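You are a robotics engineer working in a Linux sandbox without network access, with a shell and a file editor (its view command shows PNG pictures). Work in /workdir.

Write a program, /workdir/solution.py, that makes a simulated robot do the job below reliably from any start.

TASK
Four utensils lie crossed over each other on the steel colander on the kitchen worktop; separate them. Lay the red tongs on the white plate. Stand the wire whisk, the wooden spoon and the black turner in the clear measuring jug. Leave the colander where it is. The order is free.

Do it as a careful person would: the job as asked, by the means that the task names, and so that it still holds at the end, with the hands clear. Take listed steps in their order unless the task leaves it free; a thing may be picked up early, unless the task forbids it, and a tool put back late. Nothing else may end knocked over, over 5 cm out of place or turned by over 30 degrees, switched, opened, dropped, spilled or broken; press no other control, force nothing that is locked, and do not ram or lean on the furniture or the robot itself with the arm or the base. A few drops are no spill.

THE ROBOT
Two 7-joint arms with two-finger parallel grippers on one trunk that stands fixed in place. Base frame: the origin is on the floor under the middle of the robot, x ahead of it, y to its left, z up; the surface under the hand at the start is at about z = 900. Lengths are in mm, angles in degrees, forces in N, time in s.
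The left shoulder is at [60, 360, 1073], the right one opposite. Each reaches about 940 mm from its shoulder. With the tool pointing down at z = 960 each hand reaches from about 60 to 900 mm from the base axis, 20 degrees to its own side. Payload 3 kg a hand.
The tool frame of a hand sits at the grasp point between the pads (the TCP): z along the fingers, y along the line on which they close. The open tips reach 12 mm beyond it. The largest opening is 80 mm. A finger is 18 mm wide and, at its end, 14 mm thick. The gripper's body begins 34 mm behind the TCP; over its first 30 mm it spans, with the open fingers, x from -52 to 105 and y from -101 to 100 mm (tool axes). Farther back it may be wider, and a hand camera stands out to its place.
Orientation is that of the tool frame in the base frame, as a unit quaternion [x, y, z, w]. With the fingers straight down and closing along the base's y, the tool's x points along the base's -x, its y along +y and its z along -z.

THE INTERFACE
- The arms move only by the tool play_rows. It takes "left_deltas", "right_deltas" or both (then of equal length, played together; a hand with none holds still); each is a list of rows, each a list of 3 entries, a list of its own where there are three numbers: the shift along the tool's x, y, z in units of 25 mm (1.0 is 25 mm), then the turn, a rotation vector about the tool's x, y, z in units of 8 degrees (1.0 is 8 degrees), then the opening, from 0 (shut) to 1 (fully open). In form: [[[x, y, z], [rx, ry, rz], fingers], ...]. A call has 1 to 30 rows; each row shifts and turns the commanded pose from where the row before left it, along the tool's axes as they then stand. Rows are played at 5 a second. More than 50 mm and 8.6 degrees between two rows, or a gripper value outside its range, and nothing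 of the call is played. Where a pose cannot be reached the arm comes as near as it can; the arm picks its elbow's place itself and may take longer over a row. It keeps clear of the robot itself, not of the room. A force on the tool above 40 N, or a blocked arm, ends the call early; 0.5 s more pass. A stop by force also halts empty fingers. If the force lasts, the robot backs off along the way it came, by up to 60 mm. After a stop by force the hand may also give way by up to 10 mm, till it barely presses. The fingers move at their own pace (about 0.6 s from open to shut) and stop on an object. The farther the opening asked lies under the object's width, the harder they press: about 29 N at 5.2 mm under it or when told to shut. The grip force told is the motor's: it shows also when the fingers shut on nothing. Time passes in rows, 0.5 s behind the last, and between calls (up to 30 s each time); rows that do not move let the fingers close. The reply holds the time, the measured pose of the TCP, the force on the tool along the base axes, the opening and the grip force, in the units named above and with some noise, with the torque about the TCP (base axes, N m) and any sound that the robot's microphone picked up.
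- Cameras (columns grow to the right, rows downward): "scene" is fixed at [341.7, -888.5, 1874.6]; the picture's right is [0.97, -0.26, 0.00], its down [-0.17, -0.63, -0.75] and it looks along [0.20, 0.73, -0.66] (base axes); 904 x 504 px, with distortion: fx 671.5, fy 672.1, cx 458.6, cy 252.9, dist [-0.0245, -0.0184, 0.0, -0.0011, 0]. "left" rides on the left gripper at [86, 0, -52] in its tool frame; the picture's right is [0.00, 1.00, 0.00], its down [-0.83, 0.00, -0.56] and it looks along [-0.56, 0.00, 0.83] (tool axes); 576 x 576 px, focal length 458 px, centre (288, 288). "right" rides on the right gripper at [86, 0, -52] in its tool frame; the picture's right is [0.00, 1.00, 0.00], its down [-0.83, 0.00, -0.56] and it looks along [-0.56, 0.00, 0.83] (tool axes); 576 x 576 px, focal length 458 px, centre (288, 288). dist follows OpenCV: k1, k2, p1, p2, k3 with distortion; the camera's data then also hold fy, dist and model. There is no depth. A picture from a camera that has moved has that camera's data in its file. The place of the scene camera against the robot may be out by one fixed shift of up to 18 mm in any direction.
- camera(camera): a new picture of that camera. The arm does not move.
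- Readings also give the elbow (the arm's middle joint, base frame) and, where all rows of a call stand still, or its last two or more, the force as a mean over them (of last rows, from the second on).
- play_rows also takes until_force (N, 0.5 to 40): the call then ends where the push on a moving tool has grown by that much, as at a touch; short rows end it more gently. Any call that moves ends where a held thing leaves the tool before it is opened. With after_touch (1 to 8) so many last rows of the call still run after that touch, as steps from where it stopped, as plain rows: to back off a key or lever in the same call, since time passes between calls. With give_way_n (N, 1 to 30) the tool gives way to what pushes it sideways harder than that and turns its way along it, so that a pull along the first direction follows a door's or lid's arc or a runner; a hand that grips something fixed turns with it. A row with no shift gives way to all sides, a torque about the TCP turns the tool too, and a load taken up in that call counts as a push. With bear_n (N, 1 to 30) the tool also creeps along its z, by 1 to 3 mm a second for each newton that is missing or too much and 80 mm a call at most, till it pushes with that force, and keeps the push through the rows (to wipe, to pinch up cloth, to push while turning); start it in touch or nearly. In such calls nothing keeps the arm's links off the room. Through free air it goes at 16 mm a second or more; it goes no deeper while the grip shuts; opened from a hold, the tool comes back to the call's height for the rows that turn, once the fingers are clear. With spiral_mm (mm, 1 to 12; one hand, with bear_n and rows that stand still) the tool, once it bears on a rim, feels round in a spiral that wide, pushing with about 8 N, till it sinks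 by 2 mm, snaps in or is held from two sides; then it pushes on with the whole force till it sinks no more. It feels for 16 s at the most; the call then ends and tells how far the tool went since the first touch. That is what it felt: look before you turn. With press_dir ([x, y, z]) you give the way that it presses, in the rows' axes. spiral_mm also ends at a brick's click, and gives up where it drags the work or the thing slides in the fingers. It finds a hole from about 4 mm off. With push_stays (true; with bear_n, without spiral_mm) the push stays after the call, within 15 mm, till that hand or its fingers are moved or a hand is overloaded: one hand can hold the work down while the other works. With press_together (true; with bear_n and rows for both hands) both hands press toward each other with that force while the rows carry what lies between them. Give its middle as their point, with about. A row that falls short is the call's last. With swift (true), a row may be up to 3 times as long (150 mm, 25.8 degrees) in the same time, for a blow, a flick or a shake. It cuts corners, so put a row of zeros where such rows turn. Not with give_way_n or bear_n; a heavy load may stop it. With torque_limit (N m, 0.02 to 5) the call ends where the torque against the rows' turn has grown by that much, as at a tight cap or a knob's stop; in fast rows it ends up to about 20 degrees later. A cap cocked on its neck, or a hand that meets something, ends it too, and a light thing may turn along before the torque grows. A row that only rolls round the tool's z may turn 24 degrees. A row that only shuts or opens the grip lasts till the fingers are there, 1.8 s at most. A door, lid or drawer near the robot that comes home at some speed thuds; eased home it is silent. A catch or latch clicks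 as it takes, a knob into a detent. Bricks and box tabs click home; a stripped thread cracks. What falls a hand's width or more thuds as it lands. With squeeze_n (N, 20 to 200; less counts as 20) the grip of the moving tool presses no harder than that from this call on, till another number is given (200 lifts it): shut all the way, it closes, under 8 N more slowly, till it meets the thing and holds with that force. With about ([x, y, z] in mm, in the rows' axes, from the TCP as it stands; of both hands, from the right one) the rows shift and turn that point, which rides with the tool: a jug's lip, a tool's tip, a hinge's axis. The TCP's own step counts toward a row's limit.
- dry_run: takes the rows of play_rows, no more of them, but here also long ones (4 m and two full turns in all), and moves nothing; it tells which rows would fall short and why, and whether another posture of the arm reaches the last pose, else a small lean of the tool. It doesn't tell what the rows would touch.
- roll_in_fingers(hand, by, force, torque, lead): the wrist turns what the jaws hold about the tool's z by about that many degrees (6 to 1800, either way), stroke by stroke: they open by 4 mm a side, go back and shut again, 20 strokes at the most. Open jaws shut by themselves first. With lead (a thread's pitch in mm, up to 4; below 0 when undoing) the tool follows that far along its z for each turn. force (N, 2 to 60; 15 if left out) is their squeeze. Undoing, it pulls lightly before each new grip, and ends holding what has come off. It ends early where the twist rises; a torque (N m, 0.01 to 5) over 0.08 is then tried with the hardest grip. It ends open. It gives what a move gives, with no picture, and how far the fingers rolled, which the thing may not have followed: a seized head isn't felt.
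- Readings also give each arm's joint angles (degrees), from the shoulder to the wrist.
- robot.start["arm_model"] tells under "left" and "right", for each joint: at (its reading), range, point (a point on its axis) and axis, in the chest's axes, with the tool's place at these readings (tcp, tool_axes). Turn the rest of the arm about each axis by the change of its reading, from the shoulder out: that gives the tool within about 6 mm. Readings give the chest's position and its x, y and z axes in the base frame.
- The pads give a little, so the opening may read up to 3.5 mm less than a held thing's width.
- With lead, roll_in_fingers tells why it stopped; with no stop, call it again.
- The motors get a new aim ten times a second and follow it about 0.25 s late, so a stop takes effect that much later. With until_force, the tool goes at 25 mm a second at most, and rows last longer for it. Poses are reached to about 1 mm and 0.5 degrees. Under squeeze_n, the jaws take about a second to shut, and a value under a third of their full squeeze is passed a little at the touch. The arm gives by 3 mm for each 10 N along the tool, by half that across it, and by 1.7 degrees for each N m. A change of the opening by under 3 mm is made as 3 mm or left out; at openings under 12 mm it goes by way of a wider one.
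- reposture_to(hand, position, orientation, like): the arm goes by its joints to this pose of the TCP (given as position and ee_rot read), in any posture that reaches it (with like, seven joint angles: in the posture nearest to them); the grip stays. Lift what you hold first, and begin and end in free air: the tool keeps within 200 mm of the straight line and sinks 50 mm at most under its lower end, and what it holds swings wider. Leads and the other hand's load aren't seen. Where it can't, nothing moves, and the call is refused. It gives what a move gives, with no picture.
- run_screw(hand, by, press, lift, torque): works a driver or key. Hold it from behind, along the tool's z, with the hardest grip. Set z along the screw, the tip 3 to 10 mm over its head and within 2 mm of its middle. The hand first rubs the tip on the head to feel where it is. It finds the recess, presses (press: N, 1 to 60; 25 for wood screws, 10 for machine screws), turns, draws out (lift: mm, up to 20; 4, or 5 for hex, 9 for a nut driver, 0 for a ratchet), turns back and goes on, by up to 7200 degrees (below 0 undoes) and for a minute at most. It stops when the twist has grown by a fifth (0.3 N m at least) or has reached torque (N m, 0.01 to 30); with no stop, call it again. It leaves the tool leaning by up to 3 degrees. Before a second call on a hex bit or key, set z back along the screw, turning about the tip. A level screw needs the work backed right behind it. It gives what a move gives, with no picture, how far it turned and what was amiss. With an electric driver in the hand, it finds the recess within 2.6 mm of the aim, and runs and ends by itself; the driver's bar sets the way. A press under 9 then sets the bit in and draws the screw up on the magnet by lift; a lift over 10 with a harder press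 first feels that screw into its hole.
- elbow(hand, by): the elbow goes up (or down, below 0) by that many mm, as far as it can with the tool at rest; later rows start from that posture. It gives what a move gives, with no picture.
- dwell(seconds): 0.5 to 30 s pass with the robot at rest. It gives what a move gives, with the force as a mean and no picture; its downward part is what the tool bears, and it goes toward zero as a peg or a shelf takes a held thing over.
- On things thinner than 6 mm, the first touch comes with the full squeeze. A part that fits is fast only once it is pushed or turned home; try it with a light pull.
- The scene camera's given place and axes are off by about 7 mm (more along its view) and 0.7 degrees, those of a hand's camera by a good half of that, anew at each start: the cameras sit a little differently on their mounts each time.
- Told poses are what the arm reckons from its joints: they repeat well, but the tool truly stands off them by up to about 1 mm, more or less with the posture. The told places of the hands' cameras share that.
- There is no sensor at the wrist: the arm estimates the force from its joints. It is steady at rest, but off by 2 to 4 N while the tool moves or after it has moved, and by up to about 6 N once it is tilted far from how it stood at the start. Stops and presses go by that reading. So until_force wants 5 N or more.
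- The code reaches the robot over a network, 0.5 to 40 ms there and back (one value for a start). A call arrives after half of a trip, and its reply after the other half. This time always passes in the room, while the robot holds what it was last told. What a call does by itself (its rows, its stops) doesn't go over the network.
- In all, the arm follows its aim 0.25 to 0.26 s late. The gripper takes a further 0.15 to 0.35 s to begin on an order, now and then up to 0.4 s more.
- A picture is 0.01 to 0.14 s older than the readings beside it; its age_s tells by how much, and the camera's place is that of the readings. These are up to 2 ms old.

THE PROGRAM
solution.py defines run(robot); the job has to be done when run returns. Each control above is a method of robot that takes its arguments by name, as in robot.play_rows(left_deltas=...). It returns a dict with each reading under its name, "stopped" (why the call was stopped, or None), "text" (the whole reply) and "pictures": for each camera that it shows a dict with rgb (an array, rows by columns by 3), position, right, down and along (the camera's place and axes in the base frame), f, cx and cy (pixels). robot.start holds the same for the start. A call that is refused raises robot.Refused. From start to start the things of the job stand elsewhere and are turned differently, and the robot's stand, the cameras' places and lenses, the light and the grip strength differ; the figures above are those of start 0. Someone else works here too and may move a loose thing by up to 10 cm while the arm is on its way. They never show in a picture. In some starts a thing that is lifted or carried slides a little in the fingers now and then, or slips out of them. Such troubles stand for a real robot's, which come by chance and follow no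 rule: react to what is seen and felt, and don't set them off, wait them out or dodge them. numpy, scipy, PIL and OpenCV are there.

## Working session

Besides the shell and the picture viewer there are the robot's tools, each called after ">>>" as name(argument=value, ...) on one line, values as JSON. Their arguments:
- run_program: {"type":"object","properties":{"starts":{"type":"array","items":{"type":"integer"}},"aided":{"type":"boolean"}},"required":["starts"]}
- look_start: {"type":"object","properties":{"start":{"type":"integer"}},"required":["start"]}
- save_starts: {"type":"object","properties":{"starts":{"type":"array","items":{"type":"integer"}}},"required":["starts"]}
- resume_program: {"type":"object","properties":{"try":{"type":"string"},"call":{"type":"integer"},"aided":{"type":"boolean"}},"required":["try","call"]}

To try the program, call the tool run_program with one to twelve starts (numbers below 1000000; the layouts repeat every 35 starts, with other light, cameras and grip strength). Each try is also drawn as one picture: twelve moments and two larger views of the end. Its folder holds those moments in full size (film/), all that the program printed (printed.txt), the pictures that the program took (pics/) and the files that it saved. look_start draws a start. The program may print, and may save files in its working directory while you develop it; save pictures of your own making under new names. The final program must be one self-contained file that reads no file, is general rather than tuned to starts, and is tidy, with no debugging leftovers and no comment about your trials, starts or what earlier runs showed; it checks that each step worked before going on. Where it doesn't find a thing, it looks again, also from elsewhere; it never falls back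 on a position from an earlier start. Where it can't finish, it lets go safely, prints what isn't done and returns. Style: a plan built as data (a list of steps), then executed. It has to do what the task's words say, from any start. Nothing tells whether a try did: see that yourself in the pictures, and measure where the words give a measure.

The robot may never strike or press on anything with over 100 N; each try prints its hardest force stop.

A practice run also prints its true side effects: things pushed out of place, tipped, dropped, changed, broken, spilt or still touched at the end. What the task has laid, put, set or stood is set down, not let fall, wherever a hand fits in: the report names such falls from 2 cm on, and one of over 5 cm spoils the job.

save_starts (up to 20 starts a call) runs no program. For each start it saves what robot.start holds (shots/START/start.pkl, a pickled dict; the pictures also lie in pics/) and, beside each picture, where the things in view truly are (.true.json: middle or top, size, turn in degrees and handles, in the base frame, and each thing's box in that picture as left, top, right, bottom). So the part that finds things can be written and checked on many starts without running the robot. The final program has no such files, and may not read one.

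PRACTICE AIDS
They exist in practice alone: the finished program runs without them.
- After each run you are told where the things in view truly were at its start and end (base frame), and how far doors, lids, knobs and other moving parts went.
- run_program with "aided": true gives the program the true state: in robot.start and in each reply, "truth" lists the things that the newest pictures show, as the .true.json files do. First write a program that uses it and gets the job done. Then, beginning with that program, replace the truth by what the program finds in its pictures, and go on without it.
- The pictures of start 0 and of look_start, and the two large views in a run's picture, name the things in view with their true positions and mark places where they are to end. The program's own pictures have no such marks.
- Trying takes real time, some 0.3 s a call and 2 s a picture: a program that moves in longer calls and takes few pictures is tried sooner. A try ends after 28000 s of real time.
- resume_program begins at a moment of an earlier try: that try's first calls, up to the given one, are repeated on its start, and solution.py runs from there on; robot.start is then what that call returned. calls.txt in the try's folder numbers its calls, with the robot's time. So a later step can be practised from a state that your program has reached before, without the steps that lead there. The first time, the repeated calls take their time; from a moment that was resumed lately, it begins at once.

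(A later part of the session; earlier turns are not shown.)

View /workdir/v/ov.png

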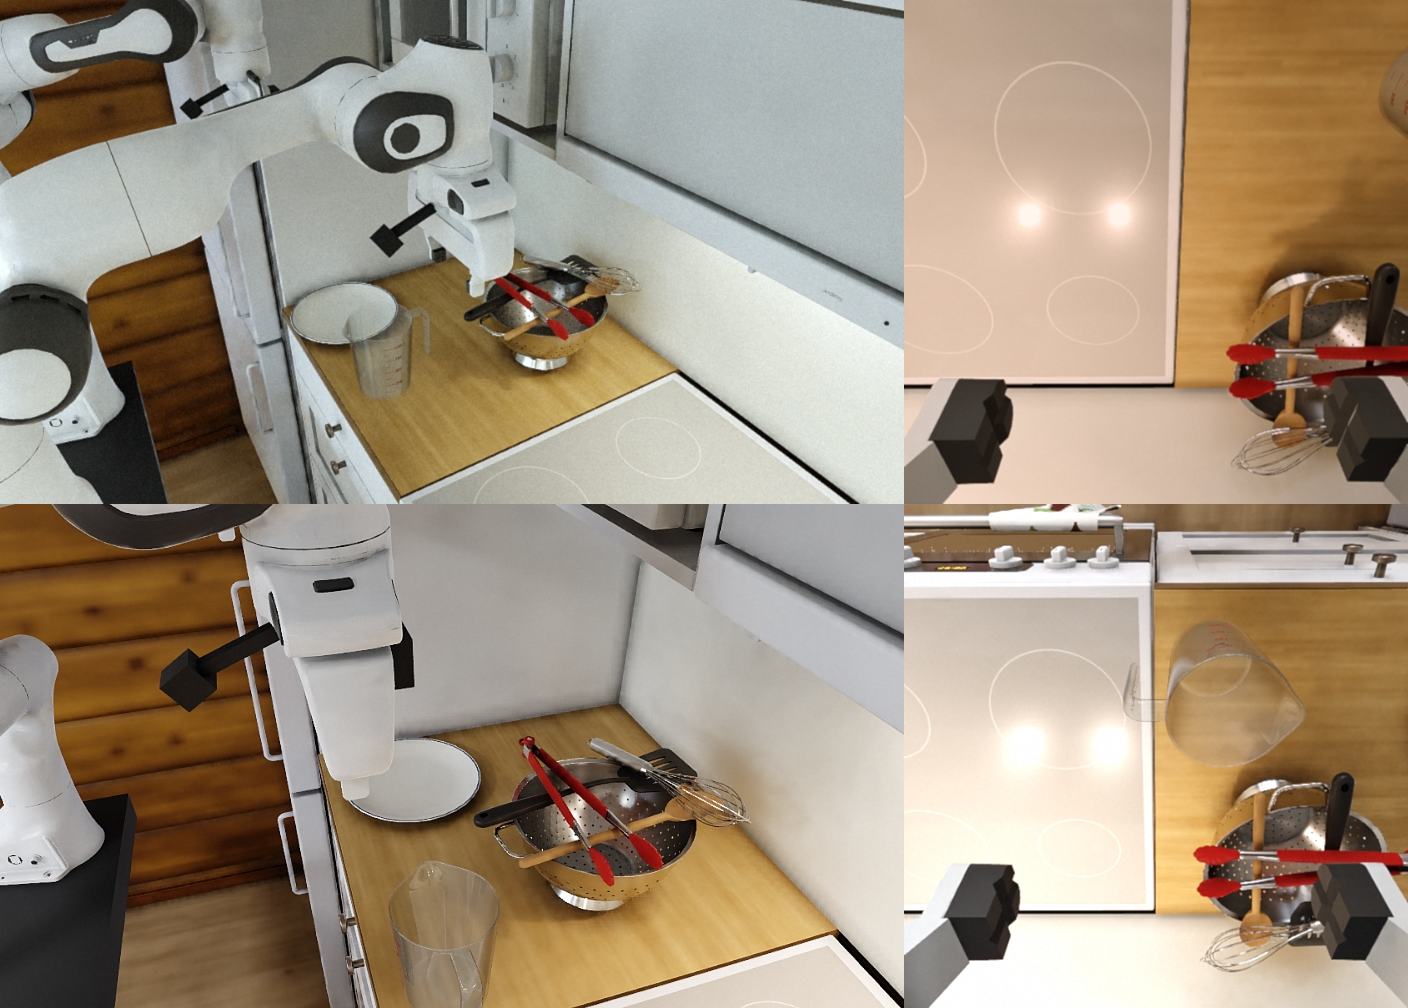

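```bash
cd /workdir && ls && wc -l src/*.py && cp -r src /tmp/src_v5 && ls runs 2>/dev/null | tail; ls dev
```

```text
build.py
dev
digest.py
lib.py
mont.py
o1.txt
o2.txt
pics
runs
shots
showlooks.py
solution.py
src
start0
t1.py
t2.py
t3.py
t4.py
t5.py
t6.py
tab.py
tab2.py
v
    98 src/p0_head.py
   125 src/p1_arm.py
    81 src/p2_things.py
   204 src/p3_world.py
   401 src/p4_plan.py
    68 src/p5_rig.py
   244 src/p6_views.py
   349 src/p7_eyes.py
   466 src/p8_job.py
  2036 total
012_start17
012_start7
013_start1
013_start12
013_start17
013_start18
013_start22
013_start27
013_start28
013_start34
aided.py
brief.py
cal.py
cam.py
cases.py
colours.py
data.py
ends.py
ev.py
falsepos.py
feas.py
inhand.py
kin.py
lg.py
linkov.py
look0.py
m1.py
m2.py
ov.py
ov0.py
padfit.py
refmount.py
refmounts.pkl
replay.py
shapefit.py
spy.py
st.py
sub.py
summ.py
tilt.py
truth.py
x2.py
x3.py
```

```bash
cd /workdir && cat src/p0_head.py src/p1_arm.py src/p2_things.py
```

```text
"""Clear four utensils off a colander: the tongs onto the plate, the others into the measuring jug.

Lengths are in mm and angles in degrees.  Poses are 4 x 4 matrices in the robot's base frame.
"""
from collections import Counter, defaultdict
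from dataclasses import dataclass, field, replace
from functools import cache

import cv2
import numpy as np
from scipy.optimize import least_squares, minimize
from scipy.spatial.transform import Rotation

HANDS = ("left", "right")
CAMERAS = (*HANDS, "scene")
OTHER = {"left": "right", "right": "left"}
UP = np.array([0.0, 0.0, 1.0])


class Trouble(Exception):
    """A step did not work out; the message says why."""


class Change(Trouble):
    """Things are not as the plan took them to be, but they are in sight: a new plan is all that it takes."""


# ---------------------------------------------------------------------------------- geometry

def dot(a, b):
    return np.einsum("...i,...i->...", a, b)


def unit(v):
    return v / np.sqrt(dot(v, v) + 1e-18)[..., None]


def heading(angle):
    a = np.radians(angle)
    return np.stack([np.cos(a), np.sin(a), np.zeros_like(a)], -1)


def turn(axes, *angles):
    """Rotation matrices from Euler angles, which may be arrays."""
    angles = np.stack(np.broadcast_arrays(*angles), -1).astype(float)
    flat = Rotation.from_euler(axes, angles.reshape(-1, len(axes)), degrees=True).as_matrix()
    return flat.reshape(angles.shape[:-1] + (3, 3))


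def pose(position=(0, 0, 0), rotation=np.eye(3)):
    position = np.asarray(position, float)
    out = np.zeros(np.broadcast_shapes(position.shape[:-1], rotation.shape[:-2]) + (4, 4))
    out[..., :3, :3], out[..., :3, 3], out[..., 3, 3] = rotation, position, 1
    return out


def inverse(poses):
    back = np.swapaxes(poses[..., :3, :3], -1, -2)
    return pose(-(back @ poses[..., :3, 3:])[..., 0], back)


def apply(poses, points):
    """Points (n, 3) carried by poses (..., 4, 4): (..., n, 3)."""
    return points @ np.swapaxes(poses[..., :3, :3], -1, -2) + poses[..., None, :3, 3]


def shifted(poses, offset):
    return pose(poses[..., :3, 3] + offset, poses[..., :3, :3])


def angle_between(a, b):
    return np.degrees(np.arccos(np.clip(dot(unit(a), unit(b)), -1, 1)))


def realigned(old, new):
    """The pose old with the origin and the x axis of new, turned no more than that takes."""
    return pose(new[:3, 3], Rotation.align_vectors([new[:3, 0]], [old[:3, 0]])[0].as_matrix() @ old[:3, :3])


def on_axis(at, *distances):
    """Points along the x axis of a pose."""
    return at[:3, 3] + np.outer(distances, at[:3, 0])


def grid(*axes):
    """All combinations of the values along the axes, one flat array for each axis."""
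    return [a.ravel() for a in np.meshgrid(*axes, indexing="ij")]


def in_batches(function, rows, size):
    """function(rows), worked out for so many rows at a time to spare memory."""
    return np.concatenate([function(rows[first:first + size]) for first in range(0, max(len(rows), 1), size)])


def beads(start, end, radius, count):
    """A row of balls (x, y, z, radius)."""
    return [(*p, radius) for p in np.linspace(start, end, count)]


# ---------------------------------------------------------------------------------- the arms

UPPER_ARM, FOREARM, ELBOW_OFFSET, WRIST_OFFSET, TOOL_LENGTH = 316.0, 384.0, 82.5, 88.0, 207.0
LINKS = [(0, 0, 0), (0, 0, -1), (0, UPPER_ARM, 1), (ELBOW_OFFSET, 0, 1),      # offset, length, sine of the twist
         (-ELBOW_OFFSET, FOREARM, -1), (0, 0, 1), (WRIST_OFFSET, 0, 1)]
FLANGE = pose((0, 0, TOOL_LENGTH), turn("z", 180))
JOINT_SENSE = {"left": np.array([-1, 1, -1, -1, -1, -1, -1]), "right": np.array([1, 1, 1, -1, 1, -1, 1])}
JOINT_ZERO = np.array([0, 0, 0, 0, 0, 180, 0])

# Balls that cover each link of the right arm, in that link's frame.  The left arm is its mirror image.
LINK_BALLS = [
    beads((0, 0, -290), (0, 0, -120), 75, 3) + [(0, -70, 0, 62)],
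    [(0, 0, 0, 66), (0, 0, 70, 62), (0, -110, 0, 62), (0, -180, 0, 62)],
    [(0, 0, -80, 62), (40, 25, -35, 60), (82, 55, 0, 58)],
    [(0, 0, 0, 60), (0, 0, 55, 58), (-45, 45, 25, 60), (-82, 95, 0, 62)],
    [(0, 0, -230, 62), (0, 25, -185, 58), (0, 60, -145, 42), (0, 82, -105, 36), (0, 88, -60, 38),
     (0, 78, 0, 54), (0, 35, 0, 54)],
    [(0, 0, 5, 54), (45, 5, 0, 54), (88, 38, 0, 52), (88, -15, 0, 52)],
    [(0, 0, 80, 50)] + beads((0, -55, 82), (0, 55, 82), 34, 2),
]
# The gripper's body, the block on its back and the camera on its stalk, in the tool frame.
HAND_BALLS = np.array(
    beads((0, -86, -52), (0, 86, -52), 20, 11) + beads((0, -76, -80), (0, 76, -80), 33, 6)
    + beads((-40, 0, -66), (-40, 0, -92), 20, 2) + [(90, 0, -56, 25)] + beads((68, 0, -70), (42, 0, -88), 13, 3))


def finger_balls(opening):
    side = [(x, y, 9, 3) for x in (-6.5, 6.5) for y in (2.5, 11.5)]
    side += [(x, y, z, r) for x in (-3, 3) for y, z, r in ((7, 4, 8), (8, -6, 9), (12, -18, 11), (15, -29, 12))]
    return np.array([(x, s * (opening / 2 + y), z, r) for s in (-1, 1) for x, y, z, r in side])


class Arm:
    """Kinematics of one arm.  Joint angles are as the robot reads them, and may come in batches."""

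    def __init__(self, hand, start):
        model = start["arm_model"][hand]
        self.hand = hand
        self.sense = JOINT_SENSE[hand]
        self.shoulder = np.add(start["chest position"], model["point"][0])
        self.low, self.high = np.array(model["range"], float).T
        side = -1 if hand == "left" else 1
        self.centres = [np.array(link)[:, :3] * ((1, 1, side) if i % 2 else (1, side, 1)) for i, link in enumerate(LINK_BALLS)]

    def frames(self, joints):
        """The frames of the seven links and of the tool."""
        q = np.radians(np.asarray(joints, float) * self.sense + JOINT_ZERO)
        cos, sin = np.cos(q), np.sin(q)
        out = np.empty(q.shape[:-1] + (8, 4, 4))
        last = pose(self.shoulder)
        for i, (offset, length, twist) in enumerate(LINKS):
            step = np.zeros(q.shape[:-1] + (4, 4))
            across, along = (2, 1) if twist else (1, 2)
            step[..., 0, 0], step[..., 0, 1], step[..., 0, 3], step[..., 3, 3] = cos[..., i], -sin[..., i], offset, 1
            step[..., across, 0], step[..., across, 1] = (twist or 1) * sin[..., i], (twist or 1) * cos[..., i]
            step[..., along, 2], step[..., along, 3] = -twist or 1, (-twist or 1) * length
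            last = out[..., i, :, :] = last @ step
        out[..., 7, :, :] = last @ FLANGE
        return out

    def tool(self, joints):
        return self.frames(joints)[..., 7, :, :]

    def balls(self, joints):
        """The centres of the links' balls, and the tool's pose."""
        frames = self.frames(joints)
        parts = [apply(frames[..., i, :, :], centres) for i, centres in enumerate(self.centres)]
        return np.concatenate(parts, -2), frames[..., 7, :, :]

    def slack(self, joints):
        """How far the nearest joint is from its stop."""
        return np.minimum(joints - self.low, self.high - joints).min(-1)

    def postures(self, tools, step=6.0, slack=7.0):
        """Postures that reach the tool poses, swept over the last joint: (index of the pose, joints)."""
        index, last = grid(np.arange(len(tools)), np.arange(self.low[6] + slack, self.high[6] - slack, step))
        flange = (tools @ inverse(FLANGE))[index]
        q7 = np.radians(last * self.sense[6])[:, None]
        x6, y6 = np.cos(q7) * flange[:, :3, 0] - np.sin(q7) * flange[:, :3, 1], -flange[:, :3, 2]
        reach = flange[:, :3, 3] - WRIST_OFFSET * x6 - self.shoulder
        l1, l2 = np.hypot(UPPER_ARM, ELBOW_OFFSET), np.hypot(FOREARM, ELBOW_OFFSET)
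        stretched = np.arctan2(ELBOW_OFFSET, UPPER_ARM) + np.arctan2(ELBOW_OFFSET, FOREARM)
        found = []
        with np.errstate(invalid="ignore"):
            q4 = -stretched - np.arccos((dot(reach, reach) - l1 ** 2 - l2 ** 2) / (2 * l1 * l2))
            s4, c4 = np.sin(q4)[:, None], np.cos(q4)[:, None]
            side = UPPER_ARM * s4 + ELBOW_OFFSET * (c4 - 1)
            ahead = UPPER_ARM * c4 - ELBOW_OFFSET * s4 + FOREARM
            rx, ry = dot(reach, x6), dot(reach, y6)
            for wrist in (1, -1):
                q6 = np.arctan2(rx, ry) + wrist * np.arccos(ahead[:, 0] / np.hypot(rx, ry))
                s6, c6 = np.sin(q6)[:, None], np.cos(q6)[:, None]
                y4, x5 = s6 * x6 + c6 * y6, c6 * x6 - s6 * y6
                x4 = (reach - ahead * y4) / side
                z4 = np.cross(x4, y4)
                q5 = np.arctan2(-dot(x5, z4), dot(x5, x4))
                x3, z3 = c4 * x4 - s4 * y4, s4 * x4 + c4 * y4
                for k in (1, -1):
                    q = np.stack([np.arctan2(k * z3[:, 1], k * z3[:, 0]), k * np.arccos(z3[:, 2]),
                                  np.arctan2(-k * z4[:, 2], -k * x3[:, 2]), q4, q5, q6, q7[:, 0]], -1)
                    q = ((np.degrees(q) - JOINT_ZERO) * self.sense - self.low) % 360 + self.low
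                    good = (self.slack(q) >= slack) & (q[:, 3] > np.degrees(stretched) + slack)
                    found.append((index[good], q[good]))
        return np.concatenate([f[0] for f in found]), np.concatenate([f[1] for f in found])

    def follow(self, joints, tools):
        """The posture that the least joint motion gives for nearby tool poses, and whether it gets there."""
        q = np.array(joints, float)
        for _ in range(10):
            frames = self.frames(q)
            tool = frames[..., 7, :, :]
            twist = np.cross(tool[..., :3, :3], tools[..., :3, :3], axis=-2).sum(-1) / 2
            error = np.concatenate([(tools[..., :3, 3] - tool[..., :3, 3]) / 300, twist], -1)
            if np.abs(error).max(initial=0) < 3e-4:
                break
            axes = frames[..., :7, :3, 2] * self.sense[:, None]
            lever = (tool[..., None, :3, 3] - frames[..., :7, :3, 3]) / 300
            jac = np.concatenate([np.cross(axes, lever), axes], -1)
            gram = np.swapaxes(jac, -1, -2) @ jac + 1e-3 * np.eye(6)
            change = np.degrees(jac @ np.linalg.solve(gram, error[..., None]))[..., 0]
            change /= np.maximum(np.abs(change).max(-1, keepdims=True) / 12, 1)
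            q = np.clip(q + change, self.low + 1, self.high - 1)
        return q, np.abs(error).max(-1) < 4e-3


# ---------------------------------------------------------------------------------- the things

TOP = 900.0                                     # height of the worktop
WORKTOP = (-588.0, -603.0)                      # its front edge (x) and its edge at the hob (y)
# Kitchen frame: origin under the corner of the back wall and the side panel, x into the wall, y into the panel.
FURNITURE = np.array([
    [(-610, -3000, 0), (500, 0, TOP)], [(-650, -3000, 0), (500, 0, 885)],         # worktop and hob, knobs below
    [(-4, -3000, 0), (500, 1500, 3000)], [(-3000, -3000, 0), (500, -1500, 3000)],  # walls
    [(-604, -2, 0), (500, 1500, 3000)], [(-658, 18, 0), (500, 1500, 3000)],       # side panel, fridge
    [(-700, 52, 0), (-600, 98, 1300)],                                            # fridge handles
    [(-334, -3000, 1387), (500, 0, 3000)], [(-380, -3000, 1425), (500, 0, 3000)],  # cupboard and hood, microwave
    [(-450, -3000, 1650), (500, -560, 3000)], [(-3000, -3000, 0), (500, 1500, 760)]], float)
UNSEEN_THINGS = np.array([(-640, -1100, 0), (0, 0, 1100)], float)                 # shunned till they are found
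TRUNK = np.array(beads((-20, 0, 1100), (-20, 0, 1600), 110, 6))                   # the robot's own, in the base frame

RIM_RADIUS, RIM_HEIGHT = 118.0, 1025.0          # the colander; its ears lie along its own x
COLANDER_WALL = np.array([(0, 922), (48, 922), (82, 946), (103, 980), (111, 1022), (RIM_RADIUS - 2, 1023)], float)
COLANDER_EARS = np.array([b for s in (-1, 1) for b in beads((145 * s, -26, 1021), (145 * s, 26, 1021), 5, 7)
                          + beads((120 * s, -30, 1021), (140 * s, -30, 1021), 5, 3)
                          + beads((120 * s, 30, 1021), (140 * s, 30, 1021), 5, 3)])
COLANDER_BULK = np.array([(*60 * heading(way)[:2], 975, 44) for way in np.arange(0.0, 360, 45)])
UNSEEN_PILE = np.array([(*r * heading(way)[:2], 1050, 45) for r in (50, 115, 180) for way in np.arange(0.0, 360, 20)])
JUG_FOOT, JUG_MOUTH, JUG_FLOOR, JUG_RIM = 49.5, 59.5, 905.0, 1045.0       # its handle lies along its own x
JUG_WALL = np.array([(0, JUG_FLOOR - 2), (JUG_FOOT - 1, JUG_FLOOR - 2), (JUG_MOUTH - 1, JUG_RIM - 2)])
JUG_HANDLE = np.array(beads((68, 0, 1032), (94, 0, 1028), 11, 3) + beads((96, 0, 1010), (96, 0, 935), 11, 5)
                      + [(-64, 0, 1038, 8)])
PLATE_RADIUS, PLATE_RIM = 115.0, 924.0
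PLATE_WALL = np.array([(0, 906), (70, 906), (PLATE_RADIUS - 2, PLATE_RIM - 2)])
VESSELS = {"colander": (COLANDER_WALL, COLANDER_EARS), "jug": (JUG_WALL, JUG_HANDLE), "plate": (PLATE_WALL, None)}


@dataclass
class Utensil:
    """In a utensil's frame x runs from the handle's end to the head, and z is up when it lies flat."""
    length: float
    balance: float          # where its weight acts
    slope: float            # by how much the head stands up on a flat top
    is_round: bool          # whether the fingers may come from any side
    balls: np.ndarray
    grips: list             # places for the fingers: (x, z, width)
    faces: tuple = (0,)     # the turns about x in which it can lie, as far as they differ


def tongs_balls(spread):
    arms = [b for s in (-1, 1) for z in (-5, 5) for b in beads((40, 6 * s, z), (226, s * (4 + 0.77 * spread), z), 6, 14)]
    heads = [b for s in (-1, 1) for z in (-7, 7)
             for b in beads((238, s * (4 + 0.82 * spread), z), (278, s * (4 + spread), z), 8, 4)]
    return np.array([(8, 0, 0, 9), (25, 0, -7, 10), (25, 0, 7, 10)] + arms + heads)


UTENSILS = {
    "tongs": Utensil(287, 130, 0, False, tongs_balls(28), [(x, 0, 10 + 0.21 * x) for x in range(55, 216, 10)]),
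    "whisk": Utensil(
        293, 130, 4.7, True,
        np.array([(4, 0, 0, 5)] + beads((17, 0, 0), (112, 0, 0), 10.5, 9)
                 + [(x, 0, 0, r) for x, r in ((126, 9), (140, 11), (155, 14), (172, 18), (190, 22), (212, 26), (235, 29),
                                              (252, 29), (272, 21))]),
        [(x, 0, 20) for x in range(28, 109, 10)]
        + [(x, 0, w) for x, w in ((140, 20), (152, 24), (164, 30), (175, 37), (190, 44), (202, 48), (215, 52), (230, 56),
                                  (240, 58), (250, 58))]),
    "spoon": Utensil(
        299, 165, 0.5, True,
        np.array(beads((6, 0, 0), (214, 0, 0), 6.5, 22)
                 + [(x, y * w, 2, 8) for x, w in ((228, 8), (243, 14), (258, 16), (274, 14), (289, 5)) for y in (-1, 0, 1)]),
        [(x, 0, 12) for x in range(21, 205, 10)] + [(258, 1, 48)]),
    "turner": Utensil(
        327, 150, 1.0, False,
        np.array([b for y in (-4, 4) for b in beads((9, y, 0), (117, y, 2), 7.5, 10)]
                 + beads((128, 0, 4), (190, 0, 6), 5, 8) + beads((199, 0, 5), (226, 0, -2), 5, 4)
                 + [(x, y * w, -5, 6) for x, w in ((238, 20), (252, 32), (270, 32), (288, 32), (305, 32), (321, 30))
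                    for y in (-1, -0.5, 0, 0.5, 1)]),
        [(x, 1, 21) for x in range(22, 115, 10)] + [(x, 5, 9.5) for x in range(141, 202, 10)], (0, 180)),
}


@dataclass
class Layout:
    """Where things are known to be."""
    kitchen: np.ndarray = None
    things: dict = field(default_factory=dict)
```

```bash
cd /workdir && cat src/p3_world.py
```

```text
# ---------------------------------------------------------------------------------- clearances

FAR = 60.0                                      # gaps are not measured beyond this
LINK_RADII = np.array([b[3] for link in LINK_BALLS for b in link], float)
LINK_OF_BALL = np.array([i for i, link in enumerate(LINK_BALLS) for _ in link])
LINK_SPARE = 6.0                                # the links keep this much more room than the hand


def ball_gap(points, balls):
    """Distance of points (..., 3) from a set of balls."""
    def exact(some):
        square = dot(some, some)[:, None] - 2 * some @ own.T + dot(own, own)
        return (np.sqrt(np.maximum(square, 0)) - balls[:, 3]).min(1)

    centre = balls[:, :3].mean(0)
    flat, own = points.reshape(-1, 3) - centre, balls[:, :3] - centre
    gap = np.linalg.norm(flat, axis=1) - (np.linalg.norm(own, axis=1) + balls[:, 3]).max()
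    near = gap < FAR + 70
    gap[near] = in_batches(exact, flat[near], 1000)
    return gap.reshape(points.shape[:-1])


def vessel_gap(points, centre, wall):
    """Distance of points from a thin round vessel whose wall is given as (radius, height) corners."""
    r, z = np.hypot(points[..., 0] - centre[0], points[..., 1] - centre[1]), points[..., 2]
    gap = np.maximum(r - wall[:, 0].max(), z - wall[:, 1].max())
    near = gap < FAR + 70
    spot = np.stack([r[near], z[near]], -1)[:, None] - wall[:-1]
    run = np.diff(wall, axis=0)
    share = np.clip(dot(spot, run) / dot(run, run), 0, 1)
    gap[near] = np.linalg.norm(spot - share[..., None] * run, axis=-1).min(1)
    return gap - 2


def free_sight(kitchen, eyes, sights):
    """At what multiple of each sight (..., 3) from its eye the furniture begins."""
    local = inverse(kitchen)
    eyes, sights = eyes @ local[:3, :3].T + local[:3, 3], sights @ local[:3, :3].T + 1e-9
    sides = (FURNITURE + [[15], [-15]] - eyes[..., None, None, :]) / sights[..., None, None, :]
    near, far = sides.min(-2).max(-1), sides.max(-2).min(-1)
    return np.where((near > 0) & (near < far), near, 9999).min(-1)


def placed(balls, at):
    return np.column_stack([apply(at, balls[:, :3]), balls[:, 3]])


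@dataclass
class Obstacles:
    """What a moving arm and its load must keep clear of."""
    kitchen: np.ndarray
    vessels: list = field(default_factory=list)      # (centre, wall)
    clusters: list = field(default_factory=list)     # arrays of balls
    boxes: tuple = tuple(FURNITURE)

    def gap(self, points, radii):
        """The least gap of each set of balls (..., n, 3)."""
        local = ((points - self.kitchen[:3, 3]) @ self.kitchen[:3, :3]).astype(np.float32)
        x, y, z = (np.ascontiguousarray(local[..., i]) for i in range(3))
        gap = np.full(points.shape[:-1], np.inf, np.float32)
        for low, high in np.array(self.boxes, np.float32):
            out = [np.maximum(np.maximum(a - v, v - b), 0) for v, a, b in zip((x, y, z), low, high)]
            np.minimum(gap, out[0] ** 2 + out[1] ** 2 + out[2] ** 2, out=gap)
        gap = np.sqrt(gap)
        for centre, wall in self.vessels:
            gap = np.minimum(gap, vessel_gap(points, centre, wall))
        for balls in self.clusters:
            gap = np.minimum(gap, ball_gap(points, balls))
        return np.minimum((gap - radii).min(-1), FAR)

    def gap_at(self, poses, balls):
        gap = in_batches(lambda some: self.gap(apply(some, balls[:, :3]), balls[:, 3]), poses.reshape(-1, 4, 4), 400)
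        return gap.reshape(poses.shape[:-2])


def surroundings(layout, without=(), extra=()):
    """The obstacles of a layout, leaving out the things named."""
    obstacles = Obstacles(layout.kitchen, [], [TRUNK, *extra])
    for name, (wall, handles) in VESSELS.items():
        at = layout.things.get(name)
        if at is None:
            obstacles.boxes += (UNSEEN_THINGS,)
            continue
        if name not in without:
            obstacles.vessels.append((at[:2, 3], wall))
        if handles is not None:
            obstacles.clusters.append(placed(handles, at))
    if "colander" in layout.things and not without and layout.things.keys().isdisjoint(UTENSILS):
        obstacles.clusters.append(placed(UNSEEN_PILE, layout.things["colander"]))
    obstacles.clusters += [placed(UTENSILS[name].balls, at) for name, at in layout.things.items()
                           if name in UTENSILS and name not in without]
    return obstacles


def hand_balls(opening):
    return np.concatenate([HAND_BALLS, finger_balls(opening)])


def link_gap(arm, joints, obstacles, carried):
    """The least gap of the links from the obstacles and from the carried balls (tool frame)."""
    def least(some):
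        links, tools = arm.balls(some)
        moving, far_back = LINK_OF_BALL >= 2, LINK_OF_BALL <= 4
        seen_from_tool = (links[:, far_back] - tools[:, None, :3, 3]) @ tools[:, :3, :3]
        return np.minimum(obstacles.gap(links[:, moving], LINK_RADII[moving] + LINK_SPARE),
                          (ball_gap(seen_from_tool, carried) - LINK_RADII[far_back]).min(-1))
    return in_batches(least, np.reshape(joints, (-1, 7)), 1000).reshape(np.shape(joints)[:-1])


def full_gap(arm, joints, obstacles, carried):
    return np.minimum(link_gap(arm, joints, obstacles, carried), obstacles.gap_at(arm.tool(joints), carried))


# ---------------------------------------------------------------------------------- paths

JOINT_WEIGHT = np.array([1.0, 1.0, 0.8, 0.8, 0.5, 0.5, 0.35])
PATH_MARGIN = 22.0
SWAY, DROOP = 0.2, 0.25     # by how much a held utensil may swing and sink, for each mm from the fingers


def joint_distance(a, b):
    return np.linalg.norm((a - b) * JOINT_WEIGHT, axis=-1)


def joint_line(a, b):
    return np.linspace(a, b, int(joint_distance(a, b) / 0.7) + 2)


def find_path(arm, start, goal, free, rng, rounds):
    """Corners of a joint path on which free(joints) holds: two trees grown together, then cut short."""
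    def reach(a, b):
        line = joint_line(a, b)[1:]
        good = free(line)
        return (b, True) if good.all() else (line[max(good.argmin() - 2, 0)] if good[:3].all() else None, False)

    def grow(tree, target, longest):
        near = int(joint_distance(np.array([node for node, _ in tree]), target).argmin())
        share = min(1.0, longest / max(joint_distance(tree[near][0], target), 1e-6))
        node, whole = reach(tree[near][0], tree[near][0] + share * (target - tree[near][0]))
        if node is not None:
            tree.append((node, near))
        return node, whole and share == 1

    def branch(tree):
        nodes, i = [], len(tree) - 1
        while i >= 0:
            nodes.append(tree[i][0])
            i = tree[i][1]
        return nodes

    if reach(start, goal)[1]:
        return [start, goal]
    trees = [(start, -1)], [(goal, -1)]
    for k in range(rounds):
        spread = rng.uniform(4, 15 + 50 * k / rounds) / JOINT_WEIGHT
        targets = np.clip(start + rng.random((40, 1)) * (goal - start) + rng.normal(size=(40, 7)) * spread,
                          arm.low + 6, arm.high - 6)
        node, _ = grow(trees[k % 2], targets[free(targets).argmax()], 30)
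        if node is not None and grow(trees[1 - k % 2], node, np.inf)[1]:
            break
    else:
        return None
    path = branch(trees[0])[::-1] + branch(trees[1])[1:]
    for _ in range(60):
        if len(path) < 3:
            break
        i, j = np.sort(rng.choice(len(path) - 1, 2, replace=False))
        a, b = (path[n] + rng.random() * (path[n + 1] - path[n]) for n in (i, j))
        if reach(a, b)[1]:
            path[i + 1:j + 1] = [a, b]
    corners = [path[0]]
    while len(path) > 1:
        path = path[next((j for j in range(len(path) - 1, 1, -1) if reach(path[0], path[j])[1]), 1):]
        corners.append(path[0])
    return corners


def load_room(tools, obstacles, name, in_hand):
    """The gap that a held utensil keeps even if it turns in the fingers, and how well it is over the worktop."""
    balls = placed(UTENSILS[name].balls, in_hand)
    points = apply(tools, balls[:, :3])
    points[..., 2] -= DROOP * np.linalg.norm((points - tools[:, None, :3, 3])[..., :2], axis=-1)
    swayed = balls[:, 3] + SWAY * np.maximum(np.linalg.norm(balls[:, :3], axis=1) - 110, 0)
    weight = apply(inverse(obstacles.kitchen) @ tools, on_axis(in_hand, UTENSILS[name].balance))[:, 0]
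    return [obstacles.gap(points, swayed) + PATH_MARGIN / 2, (weight[:, 0] - WORKTOP[0]) / 2]


def safe_path(arm, start, goal, obstacles, carried, rng, held=None):
    """A joint path that keeps clear wherever its ends allow.  held: the name and in-hand pose of a utensil."""
    def room(joints):
        more = load_room(arm.tool(joints), obstacles, *held) if held else []
        return np.column_stack([full_gap(arm, joints, obstacles, carried), *more])

    ends = np.array([start, goal])
    at_ends = room(ends) - 1.5
    for growth, rounds in (((2, 2, 2), 150), ((2, 0.3, 0.7), 200), ((0.7, 0, 0), 300), ((0, -9, 0), 500)):
        def free(joints):
            wanted = at_ends + joint_distance(joints[:, None], ends)[..., None] * growth[:at_ends.shape[1]]
            return (room(joints) > np.minimum(wanted.min(1), PATH_MARGIN)).all(1)
        path = find_path(arm, start, goal, free, rng, rounds)
        if path:
            return path
    return None
```

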